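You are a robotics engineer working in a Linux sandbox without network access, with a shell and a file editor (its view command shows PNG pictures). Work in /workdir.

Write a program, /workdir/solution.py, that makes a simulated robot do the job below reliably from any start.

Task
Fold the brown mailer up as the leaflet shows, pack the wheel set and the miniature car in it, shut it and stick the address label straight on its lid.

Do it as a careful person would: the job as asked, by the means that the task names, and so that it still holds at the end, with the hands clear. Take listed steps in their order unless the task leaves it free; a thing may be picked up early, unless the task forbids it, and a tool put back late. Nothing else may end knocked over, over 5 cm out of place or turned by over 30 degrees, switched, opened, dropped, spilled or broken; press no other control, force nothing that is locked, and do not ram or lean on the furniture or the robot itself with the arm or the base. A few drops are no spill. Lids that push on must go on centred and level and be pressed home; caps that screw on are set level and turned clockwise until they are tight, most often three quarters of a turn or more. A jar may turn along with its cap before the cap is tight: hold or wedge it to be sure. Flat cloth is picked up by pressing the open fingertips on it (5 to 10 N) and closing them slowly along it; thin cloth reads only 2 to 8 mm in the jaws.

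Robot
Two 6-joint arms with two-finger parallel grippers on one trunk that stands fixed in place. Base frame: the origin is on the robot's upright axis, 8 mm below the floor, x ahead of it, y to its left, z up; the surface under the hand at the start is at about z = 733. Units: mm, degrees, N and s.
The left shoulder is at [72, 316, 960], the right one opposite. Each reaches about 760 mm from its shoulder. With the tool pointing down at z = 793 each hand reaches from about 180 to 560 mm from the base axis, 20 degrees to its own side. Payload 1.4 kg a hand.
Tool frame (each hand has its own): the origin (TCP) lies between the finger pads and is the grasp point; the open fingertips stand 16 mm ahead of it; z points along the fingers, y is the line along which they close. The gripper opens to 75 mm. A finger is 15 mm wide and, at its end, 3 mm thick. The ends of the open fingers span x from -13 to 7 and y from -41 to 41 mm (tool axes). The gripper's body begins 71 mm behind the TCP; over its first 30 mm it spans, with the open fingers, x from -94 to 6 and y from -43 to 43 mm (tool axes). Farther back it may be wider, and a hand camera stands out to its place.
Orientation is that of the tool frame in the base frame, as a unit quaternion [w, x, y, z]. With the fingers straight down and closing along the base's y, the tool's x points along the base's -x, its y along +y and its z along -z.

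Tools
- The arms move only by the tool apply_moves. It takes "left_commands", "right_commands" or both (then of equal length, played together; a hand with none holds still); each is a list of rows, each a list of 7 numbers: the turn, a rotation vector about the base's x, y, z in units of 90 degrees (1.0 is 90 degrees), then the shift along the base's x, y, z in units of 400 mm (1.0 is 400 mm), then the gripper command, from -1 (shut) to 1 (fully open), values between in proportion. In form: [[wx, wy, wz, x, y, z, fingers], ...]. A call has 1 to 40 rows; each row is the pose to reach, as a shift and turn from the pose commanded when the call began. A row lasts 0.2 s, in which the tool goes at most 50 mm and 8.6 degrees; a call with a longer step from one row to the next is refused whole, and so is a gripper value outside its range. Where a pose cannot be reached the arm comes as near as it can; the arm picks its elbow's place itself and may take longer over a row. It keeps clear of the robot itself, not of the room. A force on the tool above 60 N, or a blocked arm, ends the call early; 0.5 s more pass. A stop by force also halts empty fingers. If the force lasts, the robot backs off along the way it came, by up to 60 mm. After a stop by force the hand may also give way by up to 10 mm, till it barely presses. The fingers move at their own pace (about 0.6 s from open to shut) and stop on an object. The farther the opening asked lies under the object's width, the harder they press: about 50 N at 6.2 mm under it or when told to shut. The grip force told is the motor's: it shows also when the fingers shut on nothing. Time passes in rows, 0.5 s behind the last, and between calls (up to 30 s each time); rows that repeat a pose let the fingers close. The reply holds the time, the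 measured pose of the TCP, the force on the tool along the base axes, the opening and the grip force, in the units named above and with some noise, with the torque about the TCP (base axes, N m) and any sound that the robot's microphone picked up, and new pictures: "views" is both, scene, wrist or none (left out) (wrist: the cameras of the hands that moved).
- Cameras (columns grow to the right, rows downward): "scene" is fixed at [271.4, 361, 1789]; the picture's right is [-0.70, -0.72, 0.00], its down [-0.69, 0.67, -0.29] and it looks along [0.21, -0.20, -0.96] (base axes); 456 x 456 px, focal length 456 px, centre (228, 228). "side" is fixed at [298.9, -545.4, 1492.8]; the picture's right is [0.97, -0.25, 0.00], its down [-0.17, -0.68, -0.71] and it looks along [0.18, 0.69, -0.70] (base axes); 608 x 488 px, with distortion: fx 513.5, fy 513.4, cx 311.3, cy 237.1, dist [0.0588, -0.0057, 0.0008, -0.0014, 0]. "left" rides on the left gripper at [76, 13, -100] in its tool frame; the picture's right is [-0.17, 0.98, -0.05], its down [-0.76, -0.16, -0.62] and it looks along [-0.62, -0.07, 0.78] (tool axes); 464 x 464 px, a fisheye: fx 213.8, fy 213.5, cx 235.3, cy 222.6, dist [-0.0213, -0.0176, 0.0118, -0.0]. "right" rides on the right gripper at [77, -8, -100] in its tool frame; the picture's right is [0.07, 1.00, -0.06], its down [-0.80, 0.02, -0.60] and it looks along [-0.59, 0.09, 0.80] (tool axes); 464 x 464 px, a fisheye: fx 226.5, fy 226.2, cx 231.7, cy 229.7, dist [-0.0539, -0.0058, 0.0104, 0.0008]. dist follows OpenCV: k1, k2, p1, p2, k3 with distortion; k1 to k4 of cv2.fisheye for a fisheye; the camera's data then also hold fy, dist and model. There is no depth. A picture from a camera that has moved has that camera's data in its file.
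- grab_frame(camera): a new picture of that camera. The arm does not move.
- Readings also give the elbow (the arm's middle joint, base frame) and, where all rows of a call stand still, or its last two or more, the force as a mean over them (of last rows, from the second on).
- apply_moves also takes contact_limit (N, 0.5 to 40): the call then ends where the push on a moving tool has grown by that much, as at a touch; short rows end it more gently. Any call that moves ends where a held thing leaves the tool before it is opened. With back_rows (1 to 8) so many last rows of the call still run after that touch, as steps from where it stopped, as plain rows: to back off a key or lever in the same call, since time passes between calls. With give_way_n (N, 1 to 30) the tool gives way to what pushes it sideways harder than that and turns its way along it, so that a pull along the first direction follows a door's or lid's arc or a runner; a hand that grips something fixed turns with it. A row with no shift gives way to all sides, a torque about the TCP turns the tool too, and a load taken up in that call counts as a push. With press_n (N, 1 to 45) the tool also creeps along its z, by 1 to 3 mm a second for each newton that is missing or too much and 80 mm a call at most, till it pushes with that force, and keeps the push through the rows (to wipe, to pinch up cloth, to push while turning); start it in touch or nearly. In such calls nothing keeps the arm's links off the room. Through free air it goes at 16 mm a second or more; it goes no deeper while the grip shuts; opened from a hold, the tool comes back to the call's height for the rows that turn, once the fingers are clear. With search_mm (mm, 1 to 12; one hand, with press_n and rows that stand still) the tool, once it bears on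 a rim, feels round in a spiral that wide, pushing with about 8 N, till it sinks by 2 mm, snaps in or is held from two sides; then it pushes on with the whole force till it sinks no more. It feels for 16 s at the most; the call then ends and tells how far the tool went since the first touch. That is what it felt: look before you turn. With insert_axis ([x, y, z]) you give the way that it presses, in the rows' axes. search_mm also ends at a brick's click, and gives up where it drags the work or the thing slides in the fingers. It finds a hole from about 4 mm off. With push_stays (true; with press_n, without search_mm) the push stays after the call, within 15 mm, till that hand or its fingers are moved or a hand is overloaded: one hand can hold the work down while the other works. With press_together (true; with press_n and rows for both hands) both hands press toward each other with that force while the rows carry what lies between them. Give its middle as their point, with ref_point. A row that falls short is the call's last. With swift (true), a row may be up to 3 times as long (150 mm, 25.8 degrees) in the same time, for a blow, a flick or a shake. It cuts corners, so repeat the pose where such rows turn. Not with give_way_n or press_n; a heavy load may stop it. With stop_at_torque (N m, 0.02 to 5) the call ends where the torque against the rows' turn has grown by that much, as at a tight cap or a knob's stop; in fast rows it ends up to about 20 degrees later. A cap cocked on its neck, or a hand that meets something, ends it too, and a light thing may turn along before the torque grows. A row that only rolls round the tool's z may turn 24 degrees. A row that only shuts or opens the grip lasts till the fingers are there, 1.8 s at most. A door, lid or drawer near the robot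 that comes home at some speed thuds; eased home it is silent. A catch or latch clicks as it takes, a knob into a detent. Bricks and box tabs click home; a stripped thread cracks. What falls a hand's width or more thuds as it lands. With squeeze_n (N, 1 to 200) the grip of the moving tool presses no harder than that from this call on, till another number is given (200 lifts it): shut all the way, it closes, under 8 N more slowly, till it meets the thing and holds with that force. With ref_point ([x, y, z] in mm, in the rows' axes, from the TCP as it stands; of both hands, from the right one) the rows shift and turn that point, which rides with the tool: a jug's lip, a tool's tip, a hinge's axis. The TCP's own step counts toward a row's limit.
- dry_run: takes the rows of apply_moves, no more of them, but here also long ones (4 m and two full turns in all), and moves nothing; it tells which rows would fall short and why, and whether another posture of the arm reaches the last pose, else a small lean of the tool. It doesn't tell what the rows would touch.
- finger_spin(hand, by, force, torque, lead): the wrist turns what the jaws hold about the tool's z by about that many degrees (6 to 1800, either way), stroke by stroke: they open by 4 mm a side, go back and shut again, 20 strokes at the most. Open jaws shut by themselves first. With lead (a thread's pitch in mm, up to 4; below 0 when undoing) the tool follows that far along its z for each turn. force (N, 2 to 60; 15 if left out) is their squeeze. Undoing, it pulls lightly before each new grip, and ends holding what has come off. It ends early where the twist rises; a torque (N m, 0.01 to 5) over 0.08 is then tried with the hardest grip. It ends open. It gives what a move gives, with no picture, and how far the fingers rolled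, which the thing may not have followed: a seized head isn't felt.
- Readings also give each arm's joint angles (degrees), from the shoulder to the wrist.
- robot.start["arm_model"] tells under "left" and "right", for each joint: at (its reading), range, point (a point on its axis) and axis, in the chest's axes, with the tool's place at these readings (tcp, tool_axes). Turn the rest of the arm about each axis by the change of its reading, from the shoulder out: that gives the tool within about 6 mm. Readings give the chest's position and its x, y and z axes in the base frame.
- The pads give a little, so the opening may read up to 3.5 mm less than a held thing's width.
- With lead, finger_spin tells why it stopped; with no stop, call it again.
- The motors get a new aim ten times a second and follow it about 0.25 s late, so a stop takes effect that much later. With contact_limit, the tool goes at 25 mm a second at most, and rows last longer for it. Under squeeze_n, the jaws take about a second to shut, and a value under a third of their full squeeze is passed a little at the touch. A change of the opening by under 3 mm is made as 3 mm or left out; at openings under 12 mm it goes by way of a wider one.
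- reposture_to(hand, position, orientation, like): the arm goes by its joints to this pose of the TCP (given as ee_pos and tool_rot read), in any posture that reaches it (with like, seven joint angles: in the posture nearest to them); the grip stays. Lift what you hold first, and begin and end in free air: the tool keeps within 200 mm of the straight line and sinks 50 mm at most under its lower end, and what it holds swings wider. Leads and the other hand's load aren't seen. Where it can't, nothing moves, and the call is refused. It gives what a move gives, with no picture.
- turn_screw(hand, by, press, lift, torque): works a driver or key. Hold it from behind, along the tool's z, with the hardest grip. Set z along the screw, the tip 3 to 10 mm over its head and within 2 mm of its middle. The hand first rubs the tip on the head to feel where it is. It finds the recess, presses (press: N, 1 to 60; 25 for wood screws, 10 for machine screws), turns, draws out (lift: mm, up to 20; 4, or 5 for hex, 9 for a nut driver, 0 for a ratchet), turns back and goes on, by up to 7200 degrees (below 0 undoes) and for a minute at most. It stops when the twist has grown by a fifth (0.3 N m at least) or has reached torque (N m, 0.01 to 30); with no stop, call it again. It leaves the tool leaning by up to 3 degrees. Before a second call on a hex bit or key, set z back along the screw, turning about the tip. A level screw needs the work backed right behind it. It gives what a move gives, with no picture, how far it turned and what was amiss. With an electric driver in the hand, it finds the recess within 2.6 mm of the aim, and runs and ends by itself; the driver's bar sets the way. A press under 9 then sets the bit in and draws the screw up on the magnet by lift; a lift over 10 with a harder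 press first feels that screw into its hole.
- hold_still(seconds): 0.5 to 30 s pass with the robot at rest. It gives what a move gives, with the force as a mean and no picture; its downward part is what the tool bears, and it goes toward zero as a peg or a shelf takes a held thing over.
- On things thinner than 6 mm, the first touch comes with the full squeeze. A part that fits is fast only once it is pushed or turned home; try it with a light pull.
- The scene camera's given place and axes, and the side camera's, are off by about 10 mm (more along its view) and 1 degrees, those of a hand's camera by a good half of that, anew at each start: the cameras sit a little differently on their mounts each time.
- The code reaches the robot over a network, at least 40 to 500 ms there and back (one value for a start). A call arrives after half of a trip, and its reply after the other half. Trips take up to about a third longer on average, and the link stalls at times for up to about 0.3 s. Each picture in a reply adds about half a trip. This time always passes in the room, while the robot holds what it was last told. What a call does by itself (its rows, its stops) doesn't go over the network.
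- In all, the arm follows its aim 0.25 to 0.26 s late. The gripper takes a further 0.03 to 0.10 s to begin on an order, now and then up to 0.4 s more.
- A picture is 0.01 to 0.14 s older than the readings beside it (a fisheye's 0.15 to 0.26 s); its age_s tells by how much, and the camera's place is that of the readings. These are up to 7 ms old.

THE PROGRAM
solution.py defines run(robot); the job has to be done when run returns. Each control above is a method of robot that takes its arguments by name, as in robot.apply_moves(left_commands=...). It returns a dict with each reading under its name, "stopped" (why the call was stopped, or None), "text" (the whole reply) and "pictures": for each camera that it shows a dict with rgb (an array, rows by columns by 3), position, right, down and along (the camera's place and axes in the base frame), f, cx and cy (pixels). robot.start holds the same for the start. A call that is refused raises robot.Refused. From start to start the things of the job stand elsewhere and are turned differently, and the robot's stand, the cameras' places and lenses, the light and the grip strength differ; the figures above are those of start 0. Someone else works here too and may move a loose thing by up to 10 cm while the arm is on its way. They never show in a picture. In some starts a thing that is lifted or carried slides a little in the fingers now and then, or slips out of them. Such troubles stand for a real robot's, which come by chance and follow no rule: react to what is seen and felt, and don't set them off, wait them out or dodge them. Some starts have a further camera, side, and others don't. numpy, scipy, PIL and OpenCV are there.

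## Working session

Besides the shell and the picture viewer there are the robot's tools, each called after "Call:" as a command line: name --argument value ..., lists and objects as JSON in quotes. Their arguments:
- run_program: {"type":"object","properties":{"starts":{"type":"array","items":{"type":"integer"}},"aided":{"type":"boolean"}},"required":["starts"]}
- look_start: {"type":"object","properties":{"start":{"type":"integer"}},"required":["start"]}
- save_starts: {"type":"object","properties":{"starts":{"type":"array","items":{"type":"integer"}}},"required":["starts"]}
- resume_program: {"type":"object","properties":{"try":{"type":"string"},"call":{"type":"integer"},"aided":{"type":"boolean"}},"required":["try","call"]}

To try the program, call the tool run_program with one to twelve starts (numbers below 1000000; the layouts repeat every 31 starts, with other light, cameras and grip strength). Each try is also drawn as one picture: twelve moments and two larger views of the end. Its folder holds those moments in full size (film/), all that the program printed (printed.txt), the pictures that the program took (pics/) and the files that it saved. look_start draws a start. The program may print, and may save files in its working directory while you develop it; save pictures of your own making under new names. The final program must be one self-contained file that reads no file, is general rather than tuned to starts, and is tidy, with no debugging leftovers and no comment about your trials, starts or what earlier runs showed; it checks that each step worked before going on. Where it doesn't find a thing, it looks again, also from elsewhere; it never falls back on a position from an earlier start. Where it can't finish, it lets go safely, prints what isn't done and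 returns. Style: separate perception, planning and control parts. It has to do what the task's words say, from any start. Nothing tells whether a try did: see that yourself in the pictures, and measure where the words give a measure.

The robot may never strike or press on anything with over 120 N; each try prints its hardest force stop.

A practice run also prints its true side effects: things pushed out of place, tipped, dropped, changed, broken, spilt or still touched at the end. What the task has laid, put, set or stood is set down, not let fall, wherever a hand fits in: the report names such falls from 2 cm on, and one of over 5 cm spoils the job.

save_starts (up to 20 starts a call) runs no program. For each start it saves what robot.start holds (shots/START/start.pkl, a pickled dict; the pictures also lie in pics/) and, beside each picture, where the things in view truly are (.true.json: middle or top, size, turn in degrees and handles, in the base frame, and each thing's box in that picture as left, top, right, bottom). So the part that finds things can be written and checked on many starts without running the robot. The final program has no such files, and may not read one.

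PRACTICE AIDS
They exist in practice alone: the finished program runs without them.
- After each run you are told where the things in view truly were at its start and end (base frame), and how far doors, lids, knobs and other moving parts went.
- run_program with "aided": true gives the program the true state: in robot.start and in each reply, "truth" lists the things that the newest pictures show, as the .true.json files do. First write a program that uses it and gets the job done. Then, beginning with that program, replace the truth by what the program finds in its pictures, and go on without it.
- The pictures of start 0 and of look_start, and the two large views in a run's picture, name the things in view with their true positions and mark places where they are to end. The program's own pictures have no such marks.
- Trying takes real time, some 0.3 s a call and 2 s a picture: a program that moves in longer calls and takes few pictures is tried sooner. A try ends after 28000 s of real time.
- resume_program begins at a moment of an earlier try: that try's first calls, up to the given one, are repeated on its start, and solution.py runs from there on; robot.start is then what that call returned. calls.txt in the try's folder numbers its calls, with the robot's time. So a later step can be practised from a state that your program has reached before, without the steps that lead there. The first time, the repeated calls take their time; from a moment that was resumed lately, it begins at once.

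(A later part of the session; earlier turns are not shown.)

```bash
cd /workdir && ls && wc -l src/*.py exp/*.py
```

```text
__pycache__
cal_off.pkl
exp
mk.sh
o.sh
old
pics
runs
shots
solution.py
src
start0
tools
v
   87 src/10_geometry.py
  104 src/20_arm.py
  123 src/60_control.py
   37 src/base0.py
   92 src/dev.py
   33 src/kin0.py
   13 exp/e1.py
   54 exp/e10.py
   44 exp/e11.py
   30 exp/e12.py
   15 exp/e13.py
   36 exp/e14.py
   12 exp/e15.py
   49 exp/e16.py
   36 exp/e17.py
   28 exp/e18.py
   24 exp/e2.py
   35 exp/e3.py
   25 exp/e4.py
   24 exp/e5.py
   53 exp/e6.py
   27 exp/e7.py
   17 exp/e8.py
   19 exp/e9.py
   29 exp/lib.py
 1046 total
```

```bash
cd /workdir && cat src/10_geometry.py src/20_arm.py src/60_control.py
```

```text
import cv2
import numpy as np
from scipy.optimize import least_squares
from scipy.spatial.transform import Rotation

# =====================================================================================================
# Geometry
# =====================================================================================================

X, Y, Z = np.eye(3)
LEFT, RIGHT = 'left', 'right'
HANDS = (LEFT, RIGHT)
SIDE = {LEFT: 1, RIGHT: -1}
OTHER = {LEFT: RIGHT, RIGHT: LEFT}


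class Failure(Exception):
    """A step that could not be done."""


def vec(*values):
    return np.array(values, float)


def unit(v):
    v = np.asarray(v, float)
    return v / (np.linalg.norm(v, axis=-1, keepdims=True) + 1e-12)


def cos(degrees):
    return np.cos(np.radians(degrees))


def sin(degrees):
    return np.sin(np.radians(degrees))


def bearing(v):
    return np.degrees(np.arctan2(v[1], v[0]))


def wrap(degrees, period=360.0):
    return (degrees + period / 2) % period - period / 2


def turn(rotation_vector):
    """Rotation matrix of a rotation vector in degrees."""
    return cv2.Rodrigues(np.radians(np.asarray(rotation_vector, float)))[0]


def turn_vector(matrix):
    return np.degrees(Rotation.from_matrix(matrix).as_rotvec())


class Pose:
    """A rigid transform; `pose @ x` applies it to another pose or to points."""

    def __init__(self, p=(0, 0, 0), R=None):
        self.p = np.array(p, float)
        self.R = np.eye(3) if R is None else R

    def __matmul__(self, other):
        if isinstance(other, Pose):
            return Pose(self.R @ other.p + self.p, self.R @ other.R)
        return np.asarray(other, float) @ self.R.T + self.p

    def inverse(self):
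        return Pose(-self.R.T @ self.p, self.R.T)

    def shifted(self, by):
        return Pose(self.p + by, self.R)

    def toward(self, other, share):
        return Pose(self.p + share * (other.p - self.p), turn(share * turn_vector(other.R @ self.R.T)) @ self.R)

    def gap(self, other):
        """Distance and angle to another pose."""
        return np.linalg.norm(other.p - self.p), np.linalg.norm(turn_vector(other.R @ self.R.T))

    @property
    def yaw(self):
        return bearing(self.R[:, 0])


def level_pose(x, y, z, yaw):
    return Pose((x, y, z), turn(yaw * Z))


# =====================================================================================================
# Models: the arms
# =====================================================================================================

SHOULDER_OFFSET, UPPER_ARM, FOREARM, FOREARM_OFFSET, WRIST = 20.0, 264.1, 245.0, 59.9, 73.8
WRIST_TO_TCP = vec(44.0, 0, 166.5)
TCP_TO_TIP = vec(0, 0, 16.0)
JOINT_RANGE = np.array([[-148, 173], [-88, 118], [2, 175], [-88, 88], [2, 178], [-118, 118]], float)
STRETCHED_ELBOW, JOINT_RESERVE = 28.0, 4.0
OPEN = 75.0


def arm_foot(hand):
    return vec(60, 300 * SIDE[hand], 960)


def arm_chain(hand, q):
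    """Pose of the TCP, and a point and the axis of each joint, at the joint angles q."""
    s = SIDE[hand]
    r1 = turn(-s * q[0] * Z)
    r2, r3, r4 = (r1 @ turn(pitch * Y) for pitch in np.cumsum(q[1:4]))
    r5 = r4 @ turn(-s * (q[4] - 90) * X)
    r6 = r5 @ turn(-s * q[5] * Z)
    points = np.cumsum([arm_foot(hand), r1[:, 0] * SHOULDER_OFFSET, r2[:, 2] * UPPER_ARM,
                        r3 @ (-FOREARM_OFFSET, 0, FOREARM), r4[:, 2] * WRIST, np.zeros(3)], axis=0)
    axes = np.array([-s * Z, r1[:, 1], r1[:, 1], r1[:, 1], -s * r4[:, 0], -s * r5[:, 2]])
    return Pose(points[4] + r6 @ WRIST_TO_TCP, r6), points, axes


def arm_joints(hand, tcp):
    """Joint angles that give this pose of the TCP; an elbow angle under its range means too far."""
    s = SIDE[hand]
    wrist = tcp.p - tcp.R @ WRIST_TO_TCP - arm_foot(hand)
    yaw = np.arctan2(wrist[1], wrist[0])
    m = turn(-np.degrees(yaw) * Z) @ tcp.R
    pitch = np.arctan2(m[0, 2], m[2, 2]) % (2 * np.pi)
    out = np.hypot(wrist[0], wrist[1]) - SHOULDER_OFFSET - WRIST * np.sin(pitch)
    up = wrist[2] - WRIST * np.cos(pitch)
    fore = np.hypot(FOREARM, FOREARM_OFFSET)
    stretch = (out ** 2 + up ** 2 - UPPER_ARM ** 2 - fore ** 2) / (2 * UPPER_ARM * fore)
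    bend = np.arccos(np.clip(stretch, -1, 1))
    shoulder = np.arctan2(out, up) - np.arctan2(fore * np.sin(bend), UPPER_ARM + fore * np.cos(bend))
    elbow = bend + np.arctan2(FOREARM_OFFSET, FOREARM) - max(stretch - 1, 0)
    return np.degrees([-s * yaw, shoulder, elbow, pitch - shoulder - elbow,
                       np.pi / 2 + s * np.arcsin(np.clip(m[1, 2], -1, 1)), -s * np.arctan2(m[1, 0], m[1, 1])])


def gravity_torques(hand, q):
    """Rough torque of the arm's own weight at each joint, N m."""
    tcp, points, axes = arm_chain(hand, q)
    centres = np.vstack([(points[1:4] + points[2:5]) / 2, points[4] + 20 * tcp.R[:, 2], points[4] + 85 * tcp.R[:, 2]])
    weights = vec(1.3, 1.0, 0.45, 0.4, 0.55) * 9.81e-3
    carried = np.arange(1, 6)[None, :] >= np.arange(6)[:, None]
    levers = ((centres[None] - points[:, None]) * (carried * weights)[..., None]).sum(axis=1)
    return levers[:, 0] * axes[:, 1] - levers[:, 1] * axes[:, 0]


class ArmErrors:
    """How an arm and its camera truly stand, against what its motors read."""

    OFFSET, SAG, PLAY, FOOT, LEAN, EYE = (slice(a, b) for a, b in ((0, 6), (6, 12), (12, 18), (18, 21), (21, 23), (23, 29)))
    TYPICAL = np.r_[np.zeros(6), 0, 0.05, 0.05, 0.25, 0.1, 0, 0.13, 0.0, 0.0, 0.05, 0.07, 0.09, np.zeros(11)]
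    SPREAD = np.r_[0.7, 0.7, 0.7, 2.5, 2.5, 2.5, 1e-3, 0.04, 0.06, 0.3, 0.4, 1e-3, np.full(6, 0.06),
                   6, 6, 6, 0.6, 0.6, 4, 4, 4, 0.35, 0.35, 0.35]

    def __init__(self, hand, values=None):
        self.hand = hand
        self.values = self.TYPICAL.copy() if values is None else values
        lean = turn(np.r_[self.values[self.LEAN], 0])
        self.foot = Pose(arm_foot(hand) - lean @ arm_foot(hand) + self.values[self.FOOT], lean)
        self.eye = Pose(self.values[self.EYE][:3], turn(self.values[self.EYE][3:]))

    def joint_errors(self, load, heading):
        return self.values[self.OFFSET] + self.values[self.SAG] * load - self.values[self.PLAY] * heading

    def true_tcp(self, q, heading, load=None):
        """True pose of the TCP at read joint angles; heading is the way each joint last moved."""
        load = gravity_torques(self.hand, q) if load is None else load
        return self.foot @ arm_chain(self.hand, q + self.joint_errors(load, heading))[0]

    def true_joints(self, tip):
        return arm_joints(self.hand, self.foot.inverse() @ tip @ Pose(-TCP_TO_TIP))

    def joint_margins(self, tip):
        """Degrees that are left to each joint limit with the fingertips at this pose."""
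        q = self.true_joints(tip) - self.values[self.OFFSET]
        return np.r_[q - JOINT_RANGE[:, 0], JOINT_RANGE[:, 1] - q, q[2] - STRETCHED_ELBOW]

    def within_reach(self, tip):
        """The pose itself, or turned about the fingertips as little as the joint limits ask for."""
        if self.joint_margins(tip).min() >= JOINT_RESERVE:
            return tip

        def misfit(lean):
            return np.r_[lean, 8 * np.minimum(self.joint_margins(Pose(tip.p, turn(lean) @ tip.R)) - JOINT_RESERVE, 0)]

        outward = np.cross(unit((tip.p - arm_foot(self.hand)) * (1, 1, 0)), Z)
        first = next((lean for lean in range(2, 70, 4)
                      if self.true_joints(Pose(tip.p, turn(lean * outward) @ tip.R))[2] > STRETCHED_ELBOW), 0)
        leaning = Pose(tip.p, turn(least_squares(misfit, first * outward, max_nfev=15).x) @ tip.R)
        if self.joint_margins(leaning).min() < 1:
            raise Failure('the %s hand cannot reach %s' % (self.hand, tip.p.round()))
        return leaning

# =====================================================================================================
# Control
# =====================================================================================================

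ROW_TIME, MAX_ROWS, ROW_LIMITS = 0.2, 40, (49.0, 8.2)
FAST, BRISK, SLOW, CREEP = 200.0, 100.0, 45.0, 20.0
JOINT_STIFFNESS = np.radians([78, 75, 78, 11, 10.5, 10])
JOINT_GIVE = vec(0.07, 0.06, 0.06, 0.33, 0.33, 0.33)


class Step:
    """A waypoint: pose of the fingertips, opening (None keeps it) and the force that they are to exert."""

    def __init__(self, pose, grip=None, push=(0, 0, 0)):
        self.pose, self.grip, self.push = pose, grip, np.array(push, float)

    def toward(self, other, share):
        return Step(self.pose.toward(other.pose, share), self.grip + share * (other.grip - self.grip),
                    self.push + share * (other.push - self.push))


class Hand:
    """One arm: what it was told and what it reads. Poses are those of the point between the fingertips."""

    def __init__(self, name, reply):
        self.name = name
        self.errors = ArmErrors(name)
        self.friction = vec(0.17, 0.32, 0.35, 0.3, 0.28, 0.22) * 0.7
        self.heading, self.torque = np.zeros(6), np.zeros(6)
        self.read(reply)
        self.step = Step(self.tip, min(self.width, OPEN))
        self.take_reading_as_aim()

    def read(self, reply):
        w, x, y, z = reply[self.name + '_tool_rot']
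        self.reading = Pose(reply[self.name + '_ee_pos'], Rotation.from_quat([x, y, z, w]).as_matrix())
        self.q = arm_joints(self.name, self.reading)
        self.width = reply[self.name + '_grip_width']
        self.force = np.array(reply[self.name + '_contact_force'])

    def take_reading_as_aim(self):
        self.command = self.reading
        self.step = Step(self.tip, self.step.grip)
        self.aimed_q = self.errors.true_joints(self.aim)

    @property
    def aim(self):
        return self.step.pose

    @property
    def tip(self):
        return self.errors.true_tcp(self.q - JOINT_GIVE * self.torque, self.heading) @ Pose(TCP_TO_TIP)

    def command_for(self, step):
        """The TCP pose to ask for: each joint is led by its friction and by the torque that the push needs."""
        q = self.errors.true_joints(self.errors.within_reach(step.pose))
        self.heading, self.aimed_q = np.clip(self.heading + (q - self.aimed_q) / 0.4, -1, 1), q
        _, points, axes = arm_chain(self.name, q)
        self.torque = np.cross(axes, step.pose.p - points) @ step.push / 1000
        q = q - self.errors.joint_errors(gravity_torques(self.name, q), self.heading) + JOINT_GIVE * self.torque
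        self.step = step
        self.command = arm_chain(self.name, q + self.friction * self.heading + self.torque / JOINT_STIFFNESS)[0]
        return Step(self.command, step.grip)


class Arms:
    """Plays fingertip paths on one or both arms."""

    def __init__(self, robot):
        self.robot = robot
        self.hands = {name: Hand(name, robot.start) for name in HANDS}

    def __getitem__(self, name):
        return self.hands[name]

    def move(self, paths, speed=BRISK, rest=0, views=None, **options):
        """paths: for each hand a list of steps or poses; the lists are played in step."""
        commands = [{name: Step(self[name].command, self[name].step.grip) for name in paths}]
        for steps in self.sample(paths, speed, rest):
            last, new = commands[-1], {name: self[name].command_for(steps[name]) for name in paths}
            count = 1 + int(max(max(np.divide(last[name].pose.gap(new[name].pose), ROW_LIMITS)) for name in paths))
            commands += [{name: last[name].toward(new[name], k / count) for name in paths} for k in range(1, count + 1)]
        for first in range(1, len(commands), MAX_ROWS):
            if views and first + MAX_ROWS >= len(commands):
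                options['views'] = views
            reply = self.play(commands[first - 1], commands[first:first + MAX_ROWS], options)
            if reply['stopped']:
                break
        return reply

    def sample(self, paths, speed, rest):
        now = {name: self[name].step for name in paths}
        rows = []
        for index in range(max(map(len, paths.values()))):
            goal, count = dict(now), 1
            for name, path in paths.items():
                if index < len(path):
                    step = path[index] if isinstance(path[index], Step) else Step(path[index])
                    goal[name] = Step(step.pose, now[name].grip if step.grip is None else step.grip, step.push)
                distance, angle = now[name].pose.gap(goal[name].pose)
                count = max(count, distance / (speed * ROW_TIME), angle / min(7.0, speed * ROW_TIME * 0.6),
                            np.linalg.norm(goal[name].push - now[name].push) / 5)
            count = int(np.ceil(count - 1e-6))
            rows += [{name: now[name].toward(goal[name], k / count) for name in paths} for k in range(1, count + 1)]
            now = goal
        return rows + rows[-1:] * rest

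    def play(self, origin, commands, options):
        def row(start, step):
            return np.r_[turn_vector(step.pose.R @ start.R.T) / 90, (step.pose.p - start.p) / 400,
                         np.clip(2 * step.grip / OPEN - 1, -1, 1)].tolist()

        rows = {name + '_commands': [row(origin[name].pose, steps[name]) for steps in commands] for name in origin}
        reply = self.robot.apply_moves(**rows, **options)
        for hand in self.hands.values():
            hand.read(reply)
        if 'out of reach' in reply['text']:
            raise Failure('a hand could not reach its place')
        if reply['stopped']:
            for name in origin:
                self[name].take_reading_as_aim()
        return reply
```

```bash
cd /workdir && cat src/dev.py exp/lib.py exp/e16.py exp/e17.py exp/e18.py; cat o.sh mk.sh
```

```text
# ---- practice harness -------------------------------------------------------------------------------
import pickle, os, sys, time, io, contextlib, traceback
np.set_printoptions(precision=1, suppress=True, linewidth=220)
SHORT={'back wall':'B','front wall':'F','lid':'lid','tuck flap':'flap'}
for _n,_s in (('left','l'),('right','r')):
    SHORT.update({_n+' back ear':_s+'be',_n+' front ear':_s+'fe',_n+' outer wall':_s+'O',_n+' wall top':_s+'T',_n+' inner wall':_s+'I',_n+' lid wing':_s+'W'})
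def truth_of(reply):
    T={t['name']:t for t in reply.get('truth',[])}
    ang={SHORT[n[13:]]:t['now'] for n,t in T.items() if 'now' in t and n[13:] in SHORT}
    return T,ang
def truth_line(reply):
    T,ang=truth_of(reply); m=T.get('brown mailer')
    return ('box %s %.0f t%d '%([int(x) for x in m['centre']],m['yaw'],m.get('tilt',0)) if m else '')+' '.join('%s=%.0f'%(k,ang[k]) for k in SHORT.values() if abs(ang.get(k,0))>=1)
class Tap:
    def __init__(s,robot):
        s._r=robot; s.start=robot.start; s.Refused=robot.Refused; s.n=0; s.last=s.moved=robot.start; s.nmoved=0; s.f=open('calls.pkl','wb'); pickle.dump(('start',{},robot.start),s.f)
    def __getattr__(s,name):
        def call(**kw):
            r=getattr(s._r,name)(**kw); s.n+=1; s.last=r
            if 'left_ee_pos' in r: s.moved=r; s.nmoved=s.n
            pickle.dump((name,kw,r),s.f); s.f.flush()
            if r.get('stopped'): print('#%d STOPPED'%s.n,r['stopped'])
            extra=[l for l in r['text'].split('\n') if not l.startswith(('t:','left_','right_','chest','left joints allow','right joints allow','taken'))]
            if extra: print('#%d'%s.n,extra)
            return r
        return call
def harness(body):
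    def run(robot):
        with open('out.txt','w',buffering=1) as f, contextlib.redirect_stdout(f):
            try: body(Tap(robot))
            except Exception: traceback.print_exc(file=f)
    return run
def offline(arms,run):
    cal=pickle.load(open('/workdir/cal_off.pkl','rb'))
    for h in HANDS:
        x=cal[(run,h)]; arms[h].errors=ArmErrors(h,np.r_[x[:6]+x[18:24]*[0,1,1,0,0,0],x[12:18],-x[24:30],x[30:33],x[42:44],x[6:12]]); arms[h].take_reading_as_aim()
def tool(p,x_dir,lean=(0,0,0)):
    x=unit(x_dir); return Pose(p,turn(lean)@np.array([x,np.cross(-Z,x),-Z]).T)
def true_box(reply):
    T,_=truth_of(reply); m=T['brown mailer']; a=[0];b=[m['centre'][0]+1j*m['centre'][1]]
    for k,v in {'back wall':53.5j,'front wall':-53.5j,'left outer wall':-88.3,'right outer wall':88.3}.items():
        t=T.get('brown mailer '+k)
        if t: a.append(v); b.append(t['pivot'][0]+1j*t['pivot'][1])
    a=np.array(a);b=np.array(b); yaw=m['yaw']
    if len(a)>2: yaw+=np.clip(wrap(np.degrees(np.angle(((b-b.mean())*np.conj(a-a.mean())).sum()))-yaw),-.5,.5)*.7
    c=(b-a*np.exp(1j*np.radians(yaw))).mean()
    return level_pose(c.real,c.imag,(m['centre'][2]+sum(m['foot_top_z']))/3,yaw)

import glob
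def _key(r): return '%.2f_%.1f_%.1f'%(r['t'],r['left_ee_pos'][0],r['right_ee_pos'][1])
class _P(pickle.Pickler):
    def persistent_id(s,o): return 'robot' if isinstance(o,Tap) else ('cls:'+o.__name__ if isinstance(o,type) and globals().get(o.__name__) is o and o.__module__==Pose.__module__ else None)
class _U(pickle.Unpickler):
    def persistent_load(s,i): return s.robot if i=='robot' else globals()[i[4:]]
def checkpoint(robot,name,state):
    with open('ck_%s.pkl'%_key(robot.moved),'wb') as f: _P(f).dump((name,robot.nmoved,state))
    print('== checkpoint',name,'call',robot.nmoved,'t=%.0f'%robot.moved['t'])
def restore(robot):
    if robot.start['t']==0: return None,None
    k=np.array(_key(robot.start).split('_'),float); fs=sorted(glob.glob('/workdir/runs/*/ck_*.pkl'))[::-1]
    d=[np.abs((np.array(os.path.basename(f)[3:-4].split('_'),float)-k)).sum() for f in fs]; f=fs[int(np.argmin(d))]
    u=_U(open(f,'rb')); u.robot=robot; name,robot.n,state=u.load(); print('resumed',name,f.split('/')[3],'%.2f'%min(d)); robot.nmoved=robot.n
    return name,state
def aimed(p,along,x_dir):
    z=unit(along); x=unit(np.asarray(x_dir,float)-z*(z@np.asarray(x_dir,float))); return Pose(p,np.array([x,np.cross(z,x),z]).T)
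class Lab:
    def __init__(s,robot):
        s.robot=robot; s.arms=Arms(robot); s.box=true_box(robot.last); s.z=s.box.p[2]; offline(s.arms,'004_start18' if s.z>725 else '004_start8')
    def see(s):
        b=true_box(s.robot.moved); s.box=level_pose(b.p[0],b.p[1],s.z,b.yaw); s.ang=truth_of(s.robot.moved)[1]
    def mv(s,h,P,speed=SLOW,tag=None,**k):
        paths=P if h is None else {h:P}; out={}
        for g,P in paths.items():
            P=[p if isinstance(p,Step) else Step(p) for p in P]; out[g]=[Step(s.box@p.pose,p.grip,s.box.R@p.push) for p in P]
            lean=max(s.arms[g].errors.within_reach(p.pose).gap(p.pose)[1] for p in out[g])
            if lean>3: print('LEAN',g,tag,'%.0f'%lean)
        r=s.arms.move(out,speed,**k)
        if tag: s.show(tag,*paths)
        return r
    def at(s,h): return s.box.inverse()@s.arms[h].aim
    def up(s,h,w,grip=None):
        a=s.at(h); s.mv(h,[a,Step(Pose((a.p[0],a.p[1],w),a.R),grip)],BRISK)
    def show(s,tag,*hs):
        b=s.box; print('#%d'%s.robot.n,tag,*['%s %s e%s F%s w%.0f'%(h[0],(b.inverse()@s.arms[h].tip.p).round().astype(int),(b.R.T@(s.arms[h].tip.p-s.arms[h].aim.p)).round().astype(int),(-b.R.T@s.arms[h].force).round().astype(int),s.arms[h].width) for h in hs],truth_line(s.robot.moved))
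def stages(*S):
    @harness
    def run(robot):
        name,lab=restore(robot); lab=lab or Lab(robot); names=[f.__name__ for f in S]
        for f in S[names.index(name)+1 if name in names else 0:]:
            lab.see(); f(lab); checkpoint(robot,f.__name__,lab)
    return run
def hold(L,h,p,x_dir,lean=(0,0,0),F=25,grip=70,high=40):
    t=tool((p[0],p[1],0),x_dir,lean); t.p[2]=1.5+7*abs(t.R[2,0])+(grip/2+2.4)*abs(t.R[2,1])
    L.mv(h,[Step(t.shifted(high*Z),grip)],FAST); L.mv(h,[t.shifted(8*Z)],BRISK); L.mv(h,[t,Step(t,grip,-F*Z)],SLOW,'hold',rest=1); L.see()
def spring(klen,a,r): return klen*0.0175*min(a,.42*a+7)/r
def lifter(o,e,x_dir,lean,side=(0,0,0)):
    o=vec(*o); e=vec(*e); R=turn(np.cross(Z,e)*lean)@tool(o,x_dir,side).R
    return lambda r,w,fr=0,fw=0: Step(Pose(o+e*r+w*Z,R),0,e*fr+fw*Z)
def edge_lift(L,h,T,R,klen,top=55,N=4.5,back=True):
    L.mv(h,[T(R+10,70)],FAST); L.mv(h,[T(R+6,8)],BRISK); L.mv(h,[T(R+6,-1),T(R+6,-1,0,-4)],SLOW,rest=2)
    L.mv(h,[T(R+2.5,-1,-N,-2)],CREEP,'edge',rest=2)
    F=lambda a: spring(klen,a,R)
    L.mv(h,[T(R*cos(a)+2.5,R*sin(a)-1,-N*cos(a)-F(a)*sin(a),F(a)*cos(a)-N*sin(a)*.6) for a in np.linspace(0,top,7)[1:]],SLOW,'lift')
    if back: L.mv(h,[T(R*cos(25)+6,R*sin(25)),T(R+10,R*.3),T(R+4,2)],SLOW,'released')

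def span_lift(L,h,o,e,x_dir,top=45,F=30,sq=11,side=(0,0,0),R=63,grab=5):
    o=vec(*o); e=vec(*e); a=(75-R)/2
    def T(roll,grip,F=0,w=0):
        Rr=turn(np.cross(e,Z)*(roll-2.3)); Rm=Rr@tool(Z,x_dir,side).R
        return Step(Pose(o-a*e+(1.5+w+7*abs(Rm[2,0]))*Z+Rr@e*(grip or R+grab)/2,Rm),grip,(0,0,-F))
    L.mv(h,[T(0,75,w=40)],FAST); L.mv(h,[T(0,75),T(0,75,12)],SLOW,rest=1)
    L.mv(h,[T(0,R+grab,12)],SLOW,'shut',rest=2); L.arms[h].step.grip=0
    L.mv(h,[T(r,0,F) for r in np.linspace(3,top,6)],SLOW,'rolled',squeeze_n=sq)
    L.mv(h,[T(r,0,F) for r in np.linspace(top,top*.35,4)[1:]],SLOW); t=L.at(h); L.arms[h].step.grip=L.arms[h].width
    L.mv(h,[Step(t,R+grab+1,-10*Z),Step(t.shifted(e*3),75,-5*Z)],SLOW,rest=2,squeeze_n=200); L.mv(h,[t.shifted(e*3+5*Z),t.shifted(e*10+15*Z),t.shifted(e*10+45*Z)],BRISK,'off')

def wall(o,e,klen=170,x_dir=(-1,0,0),side=(0,0,0)):
    def S(a,r,lean,f=1,s=1): F=spring(klen,a,r)*s*f; return lifter(o,e,x_dir,lean,side)(r*cos(a)+s*4*sin(a),r*sin(a)-s*3*cos(a),-F*sin(a),F*cos(a))
    return S
def down(p,camera,lean=(0,0)): return tool(p,(camera[0],camera[1],0),np.cross(Z,(lean[0],lean[1],0)))

def lifts(L): pass
def back(L):
    u=-30; C=(-1,0)
    def G(a,grip,lean,r=42): return Step(down(vec(u,220.3+r*cos(a),r*sin(a))+vec(0,-cos(lean),sin(lean))*max(grip-3,0)/2,C,(0,lean)),grip)
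    g=G(5,22,45,70); L.mv(LEFT,[Step(g.pose.shifted(40*Z),22)],FAST)
    hold(L,RIGHT,(10,-20),(-1,0,0),(52,0,0),grip=0,F=35)
    L.mv(LEFT,[g,G(7,22,45),G(25,22,48),G(38,22,52)],SLOW,'under')
    L.mv(LEFT,[G(38,0,52)],SLOW,'pinch',rest=2)
    def P(b,lean,T=6,f=1):
        d=vec(0,cos(b),sin(b)); return Step(down(vec(u,53.5,0)+166*d+42*vec(0,sin(lean),cos(lean)),C,(0,lean)),0,T*d+f*spring(170,b,120)*np.cross(X,d))
    L.mv(LEFT,[P(b,np.interp(b,[0,40,130],[52,50,10])) for b in range(0,91,10)],BRISK,'90')
    L.mv(LEFT,[P(b,np.interp(b,[0,40,130],[52,50,10])) for b in range(100,141,10)],BRISK,'140',rest=25)
    L.robot.grab_frame(camera='side')
    L.mv(LEFT,[P(b,10,0,0) for b in range(130,79,-10)],BRISK,'back'); a=L.at(LEFT)
    L.mv(LEFT,[Step(a,50),a,a,a.shifted(60*Z)],BRISK,'released')
def front(L):
    h=RIGHT; R=63.1; L.up(h,50)
    T=lifter((45,-53.5,0),-Y,(-1,0,0),45); L.mv(h,[T(R+15,40)],FAST)
    L.mv(LEFT,[down((-50,0,265),(-1,0),(-10,0))],FAST)
    hold(L,LEFT,(-50,14),(-1,0,0),(0,-10,0),grip=0,F=25,high=50)
    L.mv(h,[T(R+10,4),T(R-5,4)],SLOW)
    S=wall((45,-53.5,0),-Y)
    L.mv(h,[S(20,54,55),S(35,50,60),S(50,47,55),S(70,45,45),S(90,45,40)],SLOW,'90')
    L.mv(h,[S(a,45,40) for a in (110,125,145)],SLOW,'145',rest=25)
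    L.mv(h,[S(a,47,l,0) for a,l in ((130,45),(110,45),(90,45),(60,50))],SLOW,'released',rest=3)
    L.mv(h,[down((0,-220,130),(-1,-.5))],FAST); L.up(LEFT,85)
def turn_a(L):
    L.mv(RIGHT,[down((-50,-330,160),(-1,0))],FAST)
    h=LEFT; t=down((-30,-58,30),(-1,0),(-8,-8))
    L.mv(h,[Step(t.shifted(55*Z),45)],FAST); L.mv(h,[t,Step(t,0)],BRISK,'pinch',rest=3)
    b0=L.box; goal=level_pose(420,0,L.z,-90)
    L.arms.move({h:[b0.toward(goal,f)@t for f in np.linspace(0,1,9)[1:]]},BRISK,rest=1); L.box=goal; L.show('turned',h)
    L.mv(h,[Step(t,35)],rest=2); L.mv(h,[t.shifted(60*Z)],BRISK,'off'); L.robot.grab_frame(camera='side')
def ear(L,h,e):
    g=-SIDE[h]; P=vec(85*g,55*e,18)
    def S(a,r=38,f=1,w=0):
        n=vec(g*sin(a),e*cos(a),0); lean=(g*np.interp(a,[0,60,150],[30,25,10]),np.interp(a,[0,90,150],[5,-20,-30])) if e>0 else (g*15,np.interp(a,[0,90,150],[-30,-10,5]))
        return Step(down(P+r*vec(g*cos(a),-e*sin(a),0)+n*(1.5+7*abs(n[0])+2.4*abs(n[1]))+w*Z,(-g,-.27),lean),0,-n*f*spring(57,max(a,0),r))
    L.mv(h,[S(0,100,w=60),S(-50,70,w=60)],FAST); L.mv(h,[S(-50,50)],BRISK)
    L.mv(h,[S(a) for a in range(-45,91,15)],SLOW,'ear 90')
    L.mv(h,[S(a) for a in range(105,151,15)],SLOW,'ear 150',rest=25)
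    L.mv(h,[S(a,f=0) for a in range(135,59,-15)]+[S(60,80,0)],SLOW,'off')
def ears_l(L):
    L.mv(LEFT,[down((-150,-70,100),(0,-1),(-15,-15))],FAST)
    L.mv(RIGHT,[down((190,-30,100),(0,-1),(30,-10))],FAST)
    hold(L,RIGHT,(70,-10),(0,-1,0),np.cross(Z,(35,-20,0)),grip=0,F=22,high=40)
    ear(L,LEFT,-1); ear(L,LEFT,1); L.robot.grab_frame(camera='side')
run=stages(lifts,back,front,turn_a,ears_l)
def ears_l(L): pass
def side_lift(L,h):
    g=-SIDE[h]; L.up(h,70); span_lift(L,h,(158.1*g,0,0),(g,0,0),(0,-1,0),42,R=62,side=np.cross(Z,(0,-15,0)))
def side_roll(L,h):
    g=-SIDE[h]; tilt=turn(np.cross(Z,(0,-20,0)))
    def S(s,w,lean,grip=0,f=(0,0)):
        Rl=turn(np.cross(Z,(g*lean,0,0))); return Step(Pose(vec(g*(88.3+s),-5,w)+Rl@vec(g,0,0)*grip/2,Rl@tilt@down(Z,(0,-1)).R),grip,(g*f[0],0,f[1]))
    def AB(a,b,f=(0,0)): d=vec(*b)-a; return S(*a,-bearing(d),min(75,np.hypot(*d)),f)
    L.mv(h,[S(145,45,30)],FAST); L.mv(h,[S(140,4,30),S(124,4,30)],SLOW,'under'); L.mv(h,[S(114,12,38),S(106,24,50)],SLOW,'up1')
    L.mv(h,[S(*x,f=(-x[1]/150,x[0]/150)) for x in ((98,42,62),(80,68,70),(50,90,68),(12,103,60))],SLOW,'up')
    P=[]
    for p in range(15,136,15):
        r=np.interp(p,[0,90,180],[40,36,42]); c=vec(np.interp(p,[0,90,135],[4,2,-2]),np.interp(p,[0,90,135],[68,66,68]))
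        P.append(AB(c+r*vec(-sin(p),cos(p)),(np.interp(p,[15,45,135],[25,8,4]),np.interp(p,[15,90,135],[50,30,15])),(-3*cos(p),-3*sin(p))))
    L.mv(h,P,SLOW,'roll',rest=1)
    def Q(lean,gap): t=S(2-gap*cos(lean),15+gap*sin(lean),lean,gap); t.grip=0; return t
    L.arms[h].step.grip=0
    for lean in (30,15,0): L.mv(h,[Q(l,9.7+48*sin(l)) for l in (lean+7,lean)],SLOW,'lean %d'%lean,rest=1,squeeze_n=15)
    L.mv(h,[Q(0,9.7)],SLOW,'shut',rest=10,squeeze_n=200)
    L.mv(h,[S(-23.3,20,0,40)],SLOW,'open',rest=5)
def lift_l(L): side_lift(L,LEFT)
def roll_l(L): side_roll(L,LEFT)
run=stages(ears_l,lift_l,roll_l)
def lift_r(L):
    L.up(LEFT,90); L.up(RIGHT,90); L.mv(RIGHT,[down((190,-10,90),(0,-1),(0,-15))],FAST); L.mv(LEFT,[down((-170,-10,60),(0,-1),(-25,-15))],FAST)
    span_lift(L,RIGHT,(158.1,-8,0),(1,0,0),(0,-1,0),42,R=62,side=np.cross(Z,(0,-22,0)))
    hold(L,LEFT,(-125,0),(0,-1,0),np.cross(Z,(-30,-15,0)),grip=0,F=25,high=40)
def roll_r(L): side_roll(L,RIGHT)
run=stages(ears_l,lift_r,roll_r)
def turn_a(L): pass
def lift_l2(L):
    L.mv(LEFT,[down((-190,-10,90),(0,-1),(0,-15))],FAST)
    span_lift(L,LEFT,(-158.1,-8,0),(-1,0,0),(0,-1,0),45,R=62,side=np.cross(Z,(0,-22,0)))
    L.mv(RIGHT,[down((170,-10,100),(0,-1),(25,-15))],FAST)
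    hold(L,RIGHT,(125,0),(0,-1,0),np.cross(Z,(20,-15,0)),grip=0,F=25,high=40)
run=stages(turn_a,lift_l2,roll_l)
def ears_l(L): pass
def side_lift(L,h):
    g=-SIDE[h]; L.up(h,70); span_lift(L,h,(158.1*g,0,0),(g,0,0),(0,-1,0),42,R=62,side=np.cross(Z,(0,-15,0)))
def side_roll(L,h):
    g=-SIDE[h]; tilt=turn(np.cross(Z,(0,-20,0)))
    def S(s,w,lean,grip=0,f=(0,0)):
        Rl=turn(np.cross(Z,(g*lean,0,0))); return Step(Pose(vec(g*(88.3+s),-5,w)+Rl@vec(g,0,0)*grip/2,Rl@tilt@down(Z,(0,-1)).R),grip,(g*f[0],0,f[1]))
    def AB(a,b,f=(0,0)): d=vec(*b)-a; return S(*a,-bearing(d),min(75,np.hypot(*d)),f)
    L.up(h,80); L.mv(h,[S(150,45,30)],FAST); L.mv(h,[S(148,4,30)],SLOW)
    o=OTHER[h]; L.up(o,90); t=down((-g*45,-55,25),(-g,0),(-g*25,0)); L.mv(o,[Step(t.shifted(60*Z-12*Y),60)],FAST); L.mv(o,[t.shifted(-8*Y),Step(t,0)],BRISK,'pinch',rest=3)
    piv=Pose((-g*88,0,0)); L.mv(o,[piv@Pose(R=turn(-g*8*Y))@piv.inverse()@t],SLOW,'tilt',rest=1)
    L.mv(h,[S(120,4,35),S(112,15,45)],SLOW,'under')
    L.mv(None,{o:[t,Step(t,0,-20*Z)],h:[S(104,30,55),S(98,42,62)]},SLOW,'held')
    L.mv(h,[S(*x,f=(-x[1]/150,x[0]/150)) for x in ((80,66,70),(50,88,68),(12,100,60))],SLOW,'up')
    P=[]
    for p in range(15,136,15):
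        r=np.interp(p,[0,90,180],[40,36,42]); c=vec(np.interp(p,[0,90,135],[4,2,-2]),np.interp(p,[0,90,135],[68,66,68]))
        P.append(AB(c+r*vec(-sin(p),cos(p)),(np.interp(p,[15,45,135],[25,8,4]),np.interp(p,[15,90,135],[50,30,15])),(-3*cos(p),-3*sin(p))))
    for k in range(0,9,2): L.mv(h,P[k:k+2],SLOW,'roll',rest=1)
    def Q(lean,gap): t=S(2-gap*cos(lean),15+gap*sin(lean),lean,gap); t.grip=0; return t
    L.arms[h].step.grip=0
    for lean in (30,15,0): L.mv(h,[Q(l,9.7+48*sin(l)) for l in (lean+7,lean)],SLOW,'lean %d'%lean,rest=1,squeeze_n=15)
    L.mv(h,[Q(0,9.7)],SLOW,'shut',rest=10,squeeze_n=200)
    L.mv(h,[S(-23.3,20,0,40)],SLOW,'open',rest=5)
def lift_l(L): side_lift(L,LEFT)
def roll_l(L): side_roll(L,LEFT)
run=stages(ears_l,lift_l,roll_l)
run=stages(ears_l,roll_l)
#!/bin/bash
cd /workdir; n=$(ls -d runs/* | tail -1 | cut -c1-8); for d in ${n}*; do echo "== $d"; cat $d/out.txt; done
#!/bin/bash
cd /workdir; cat src/[0-9]*.py src/dev.py "$@" > solution.py; python3 -m py_compile solution.py
```

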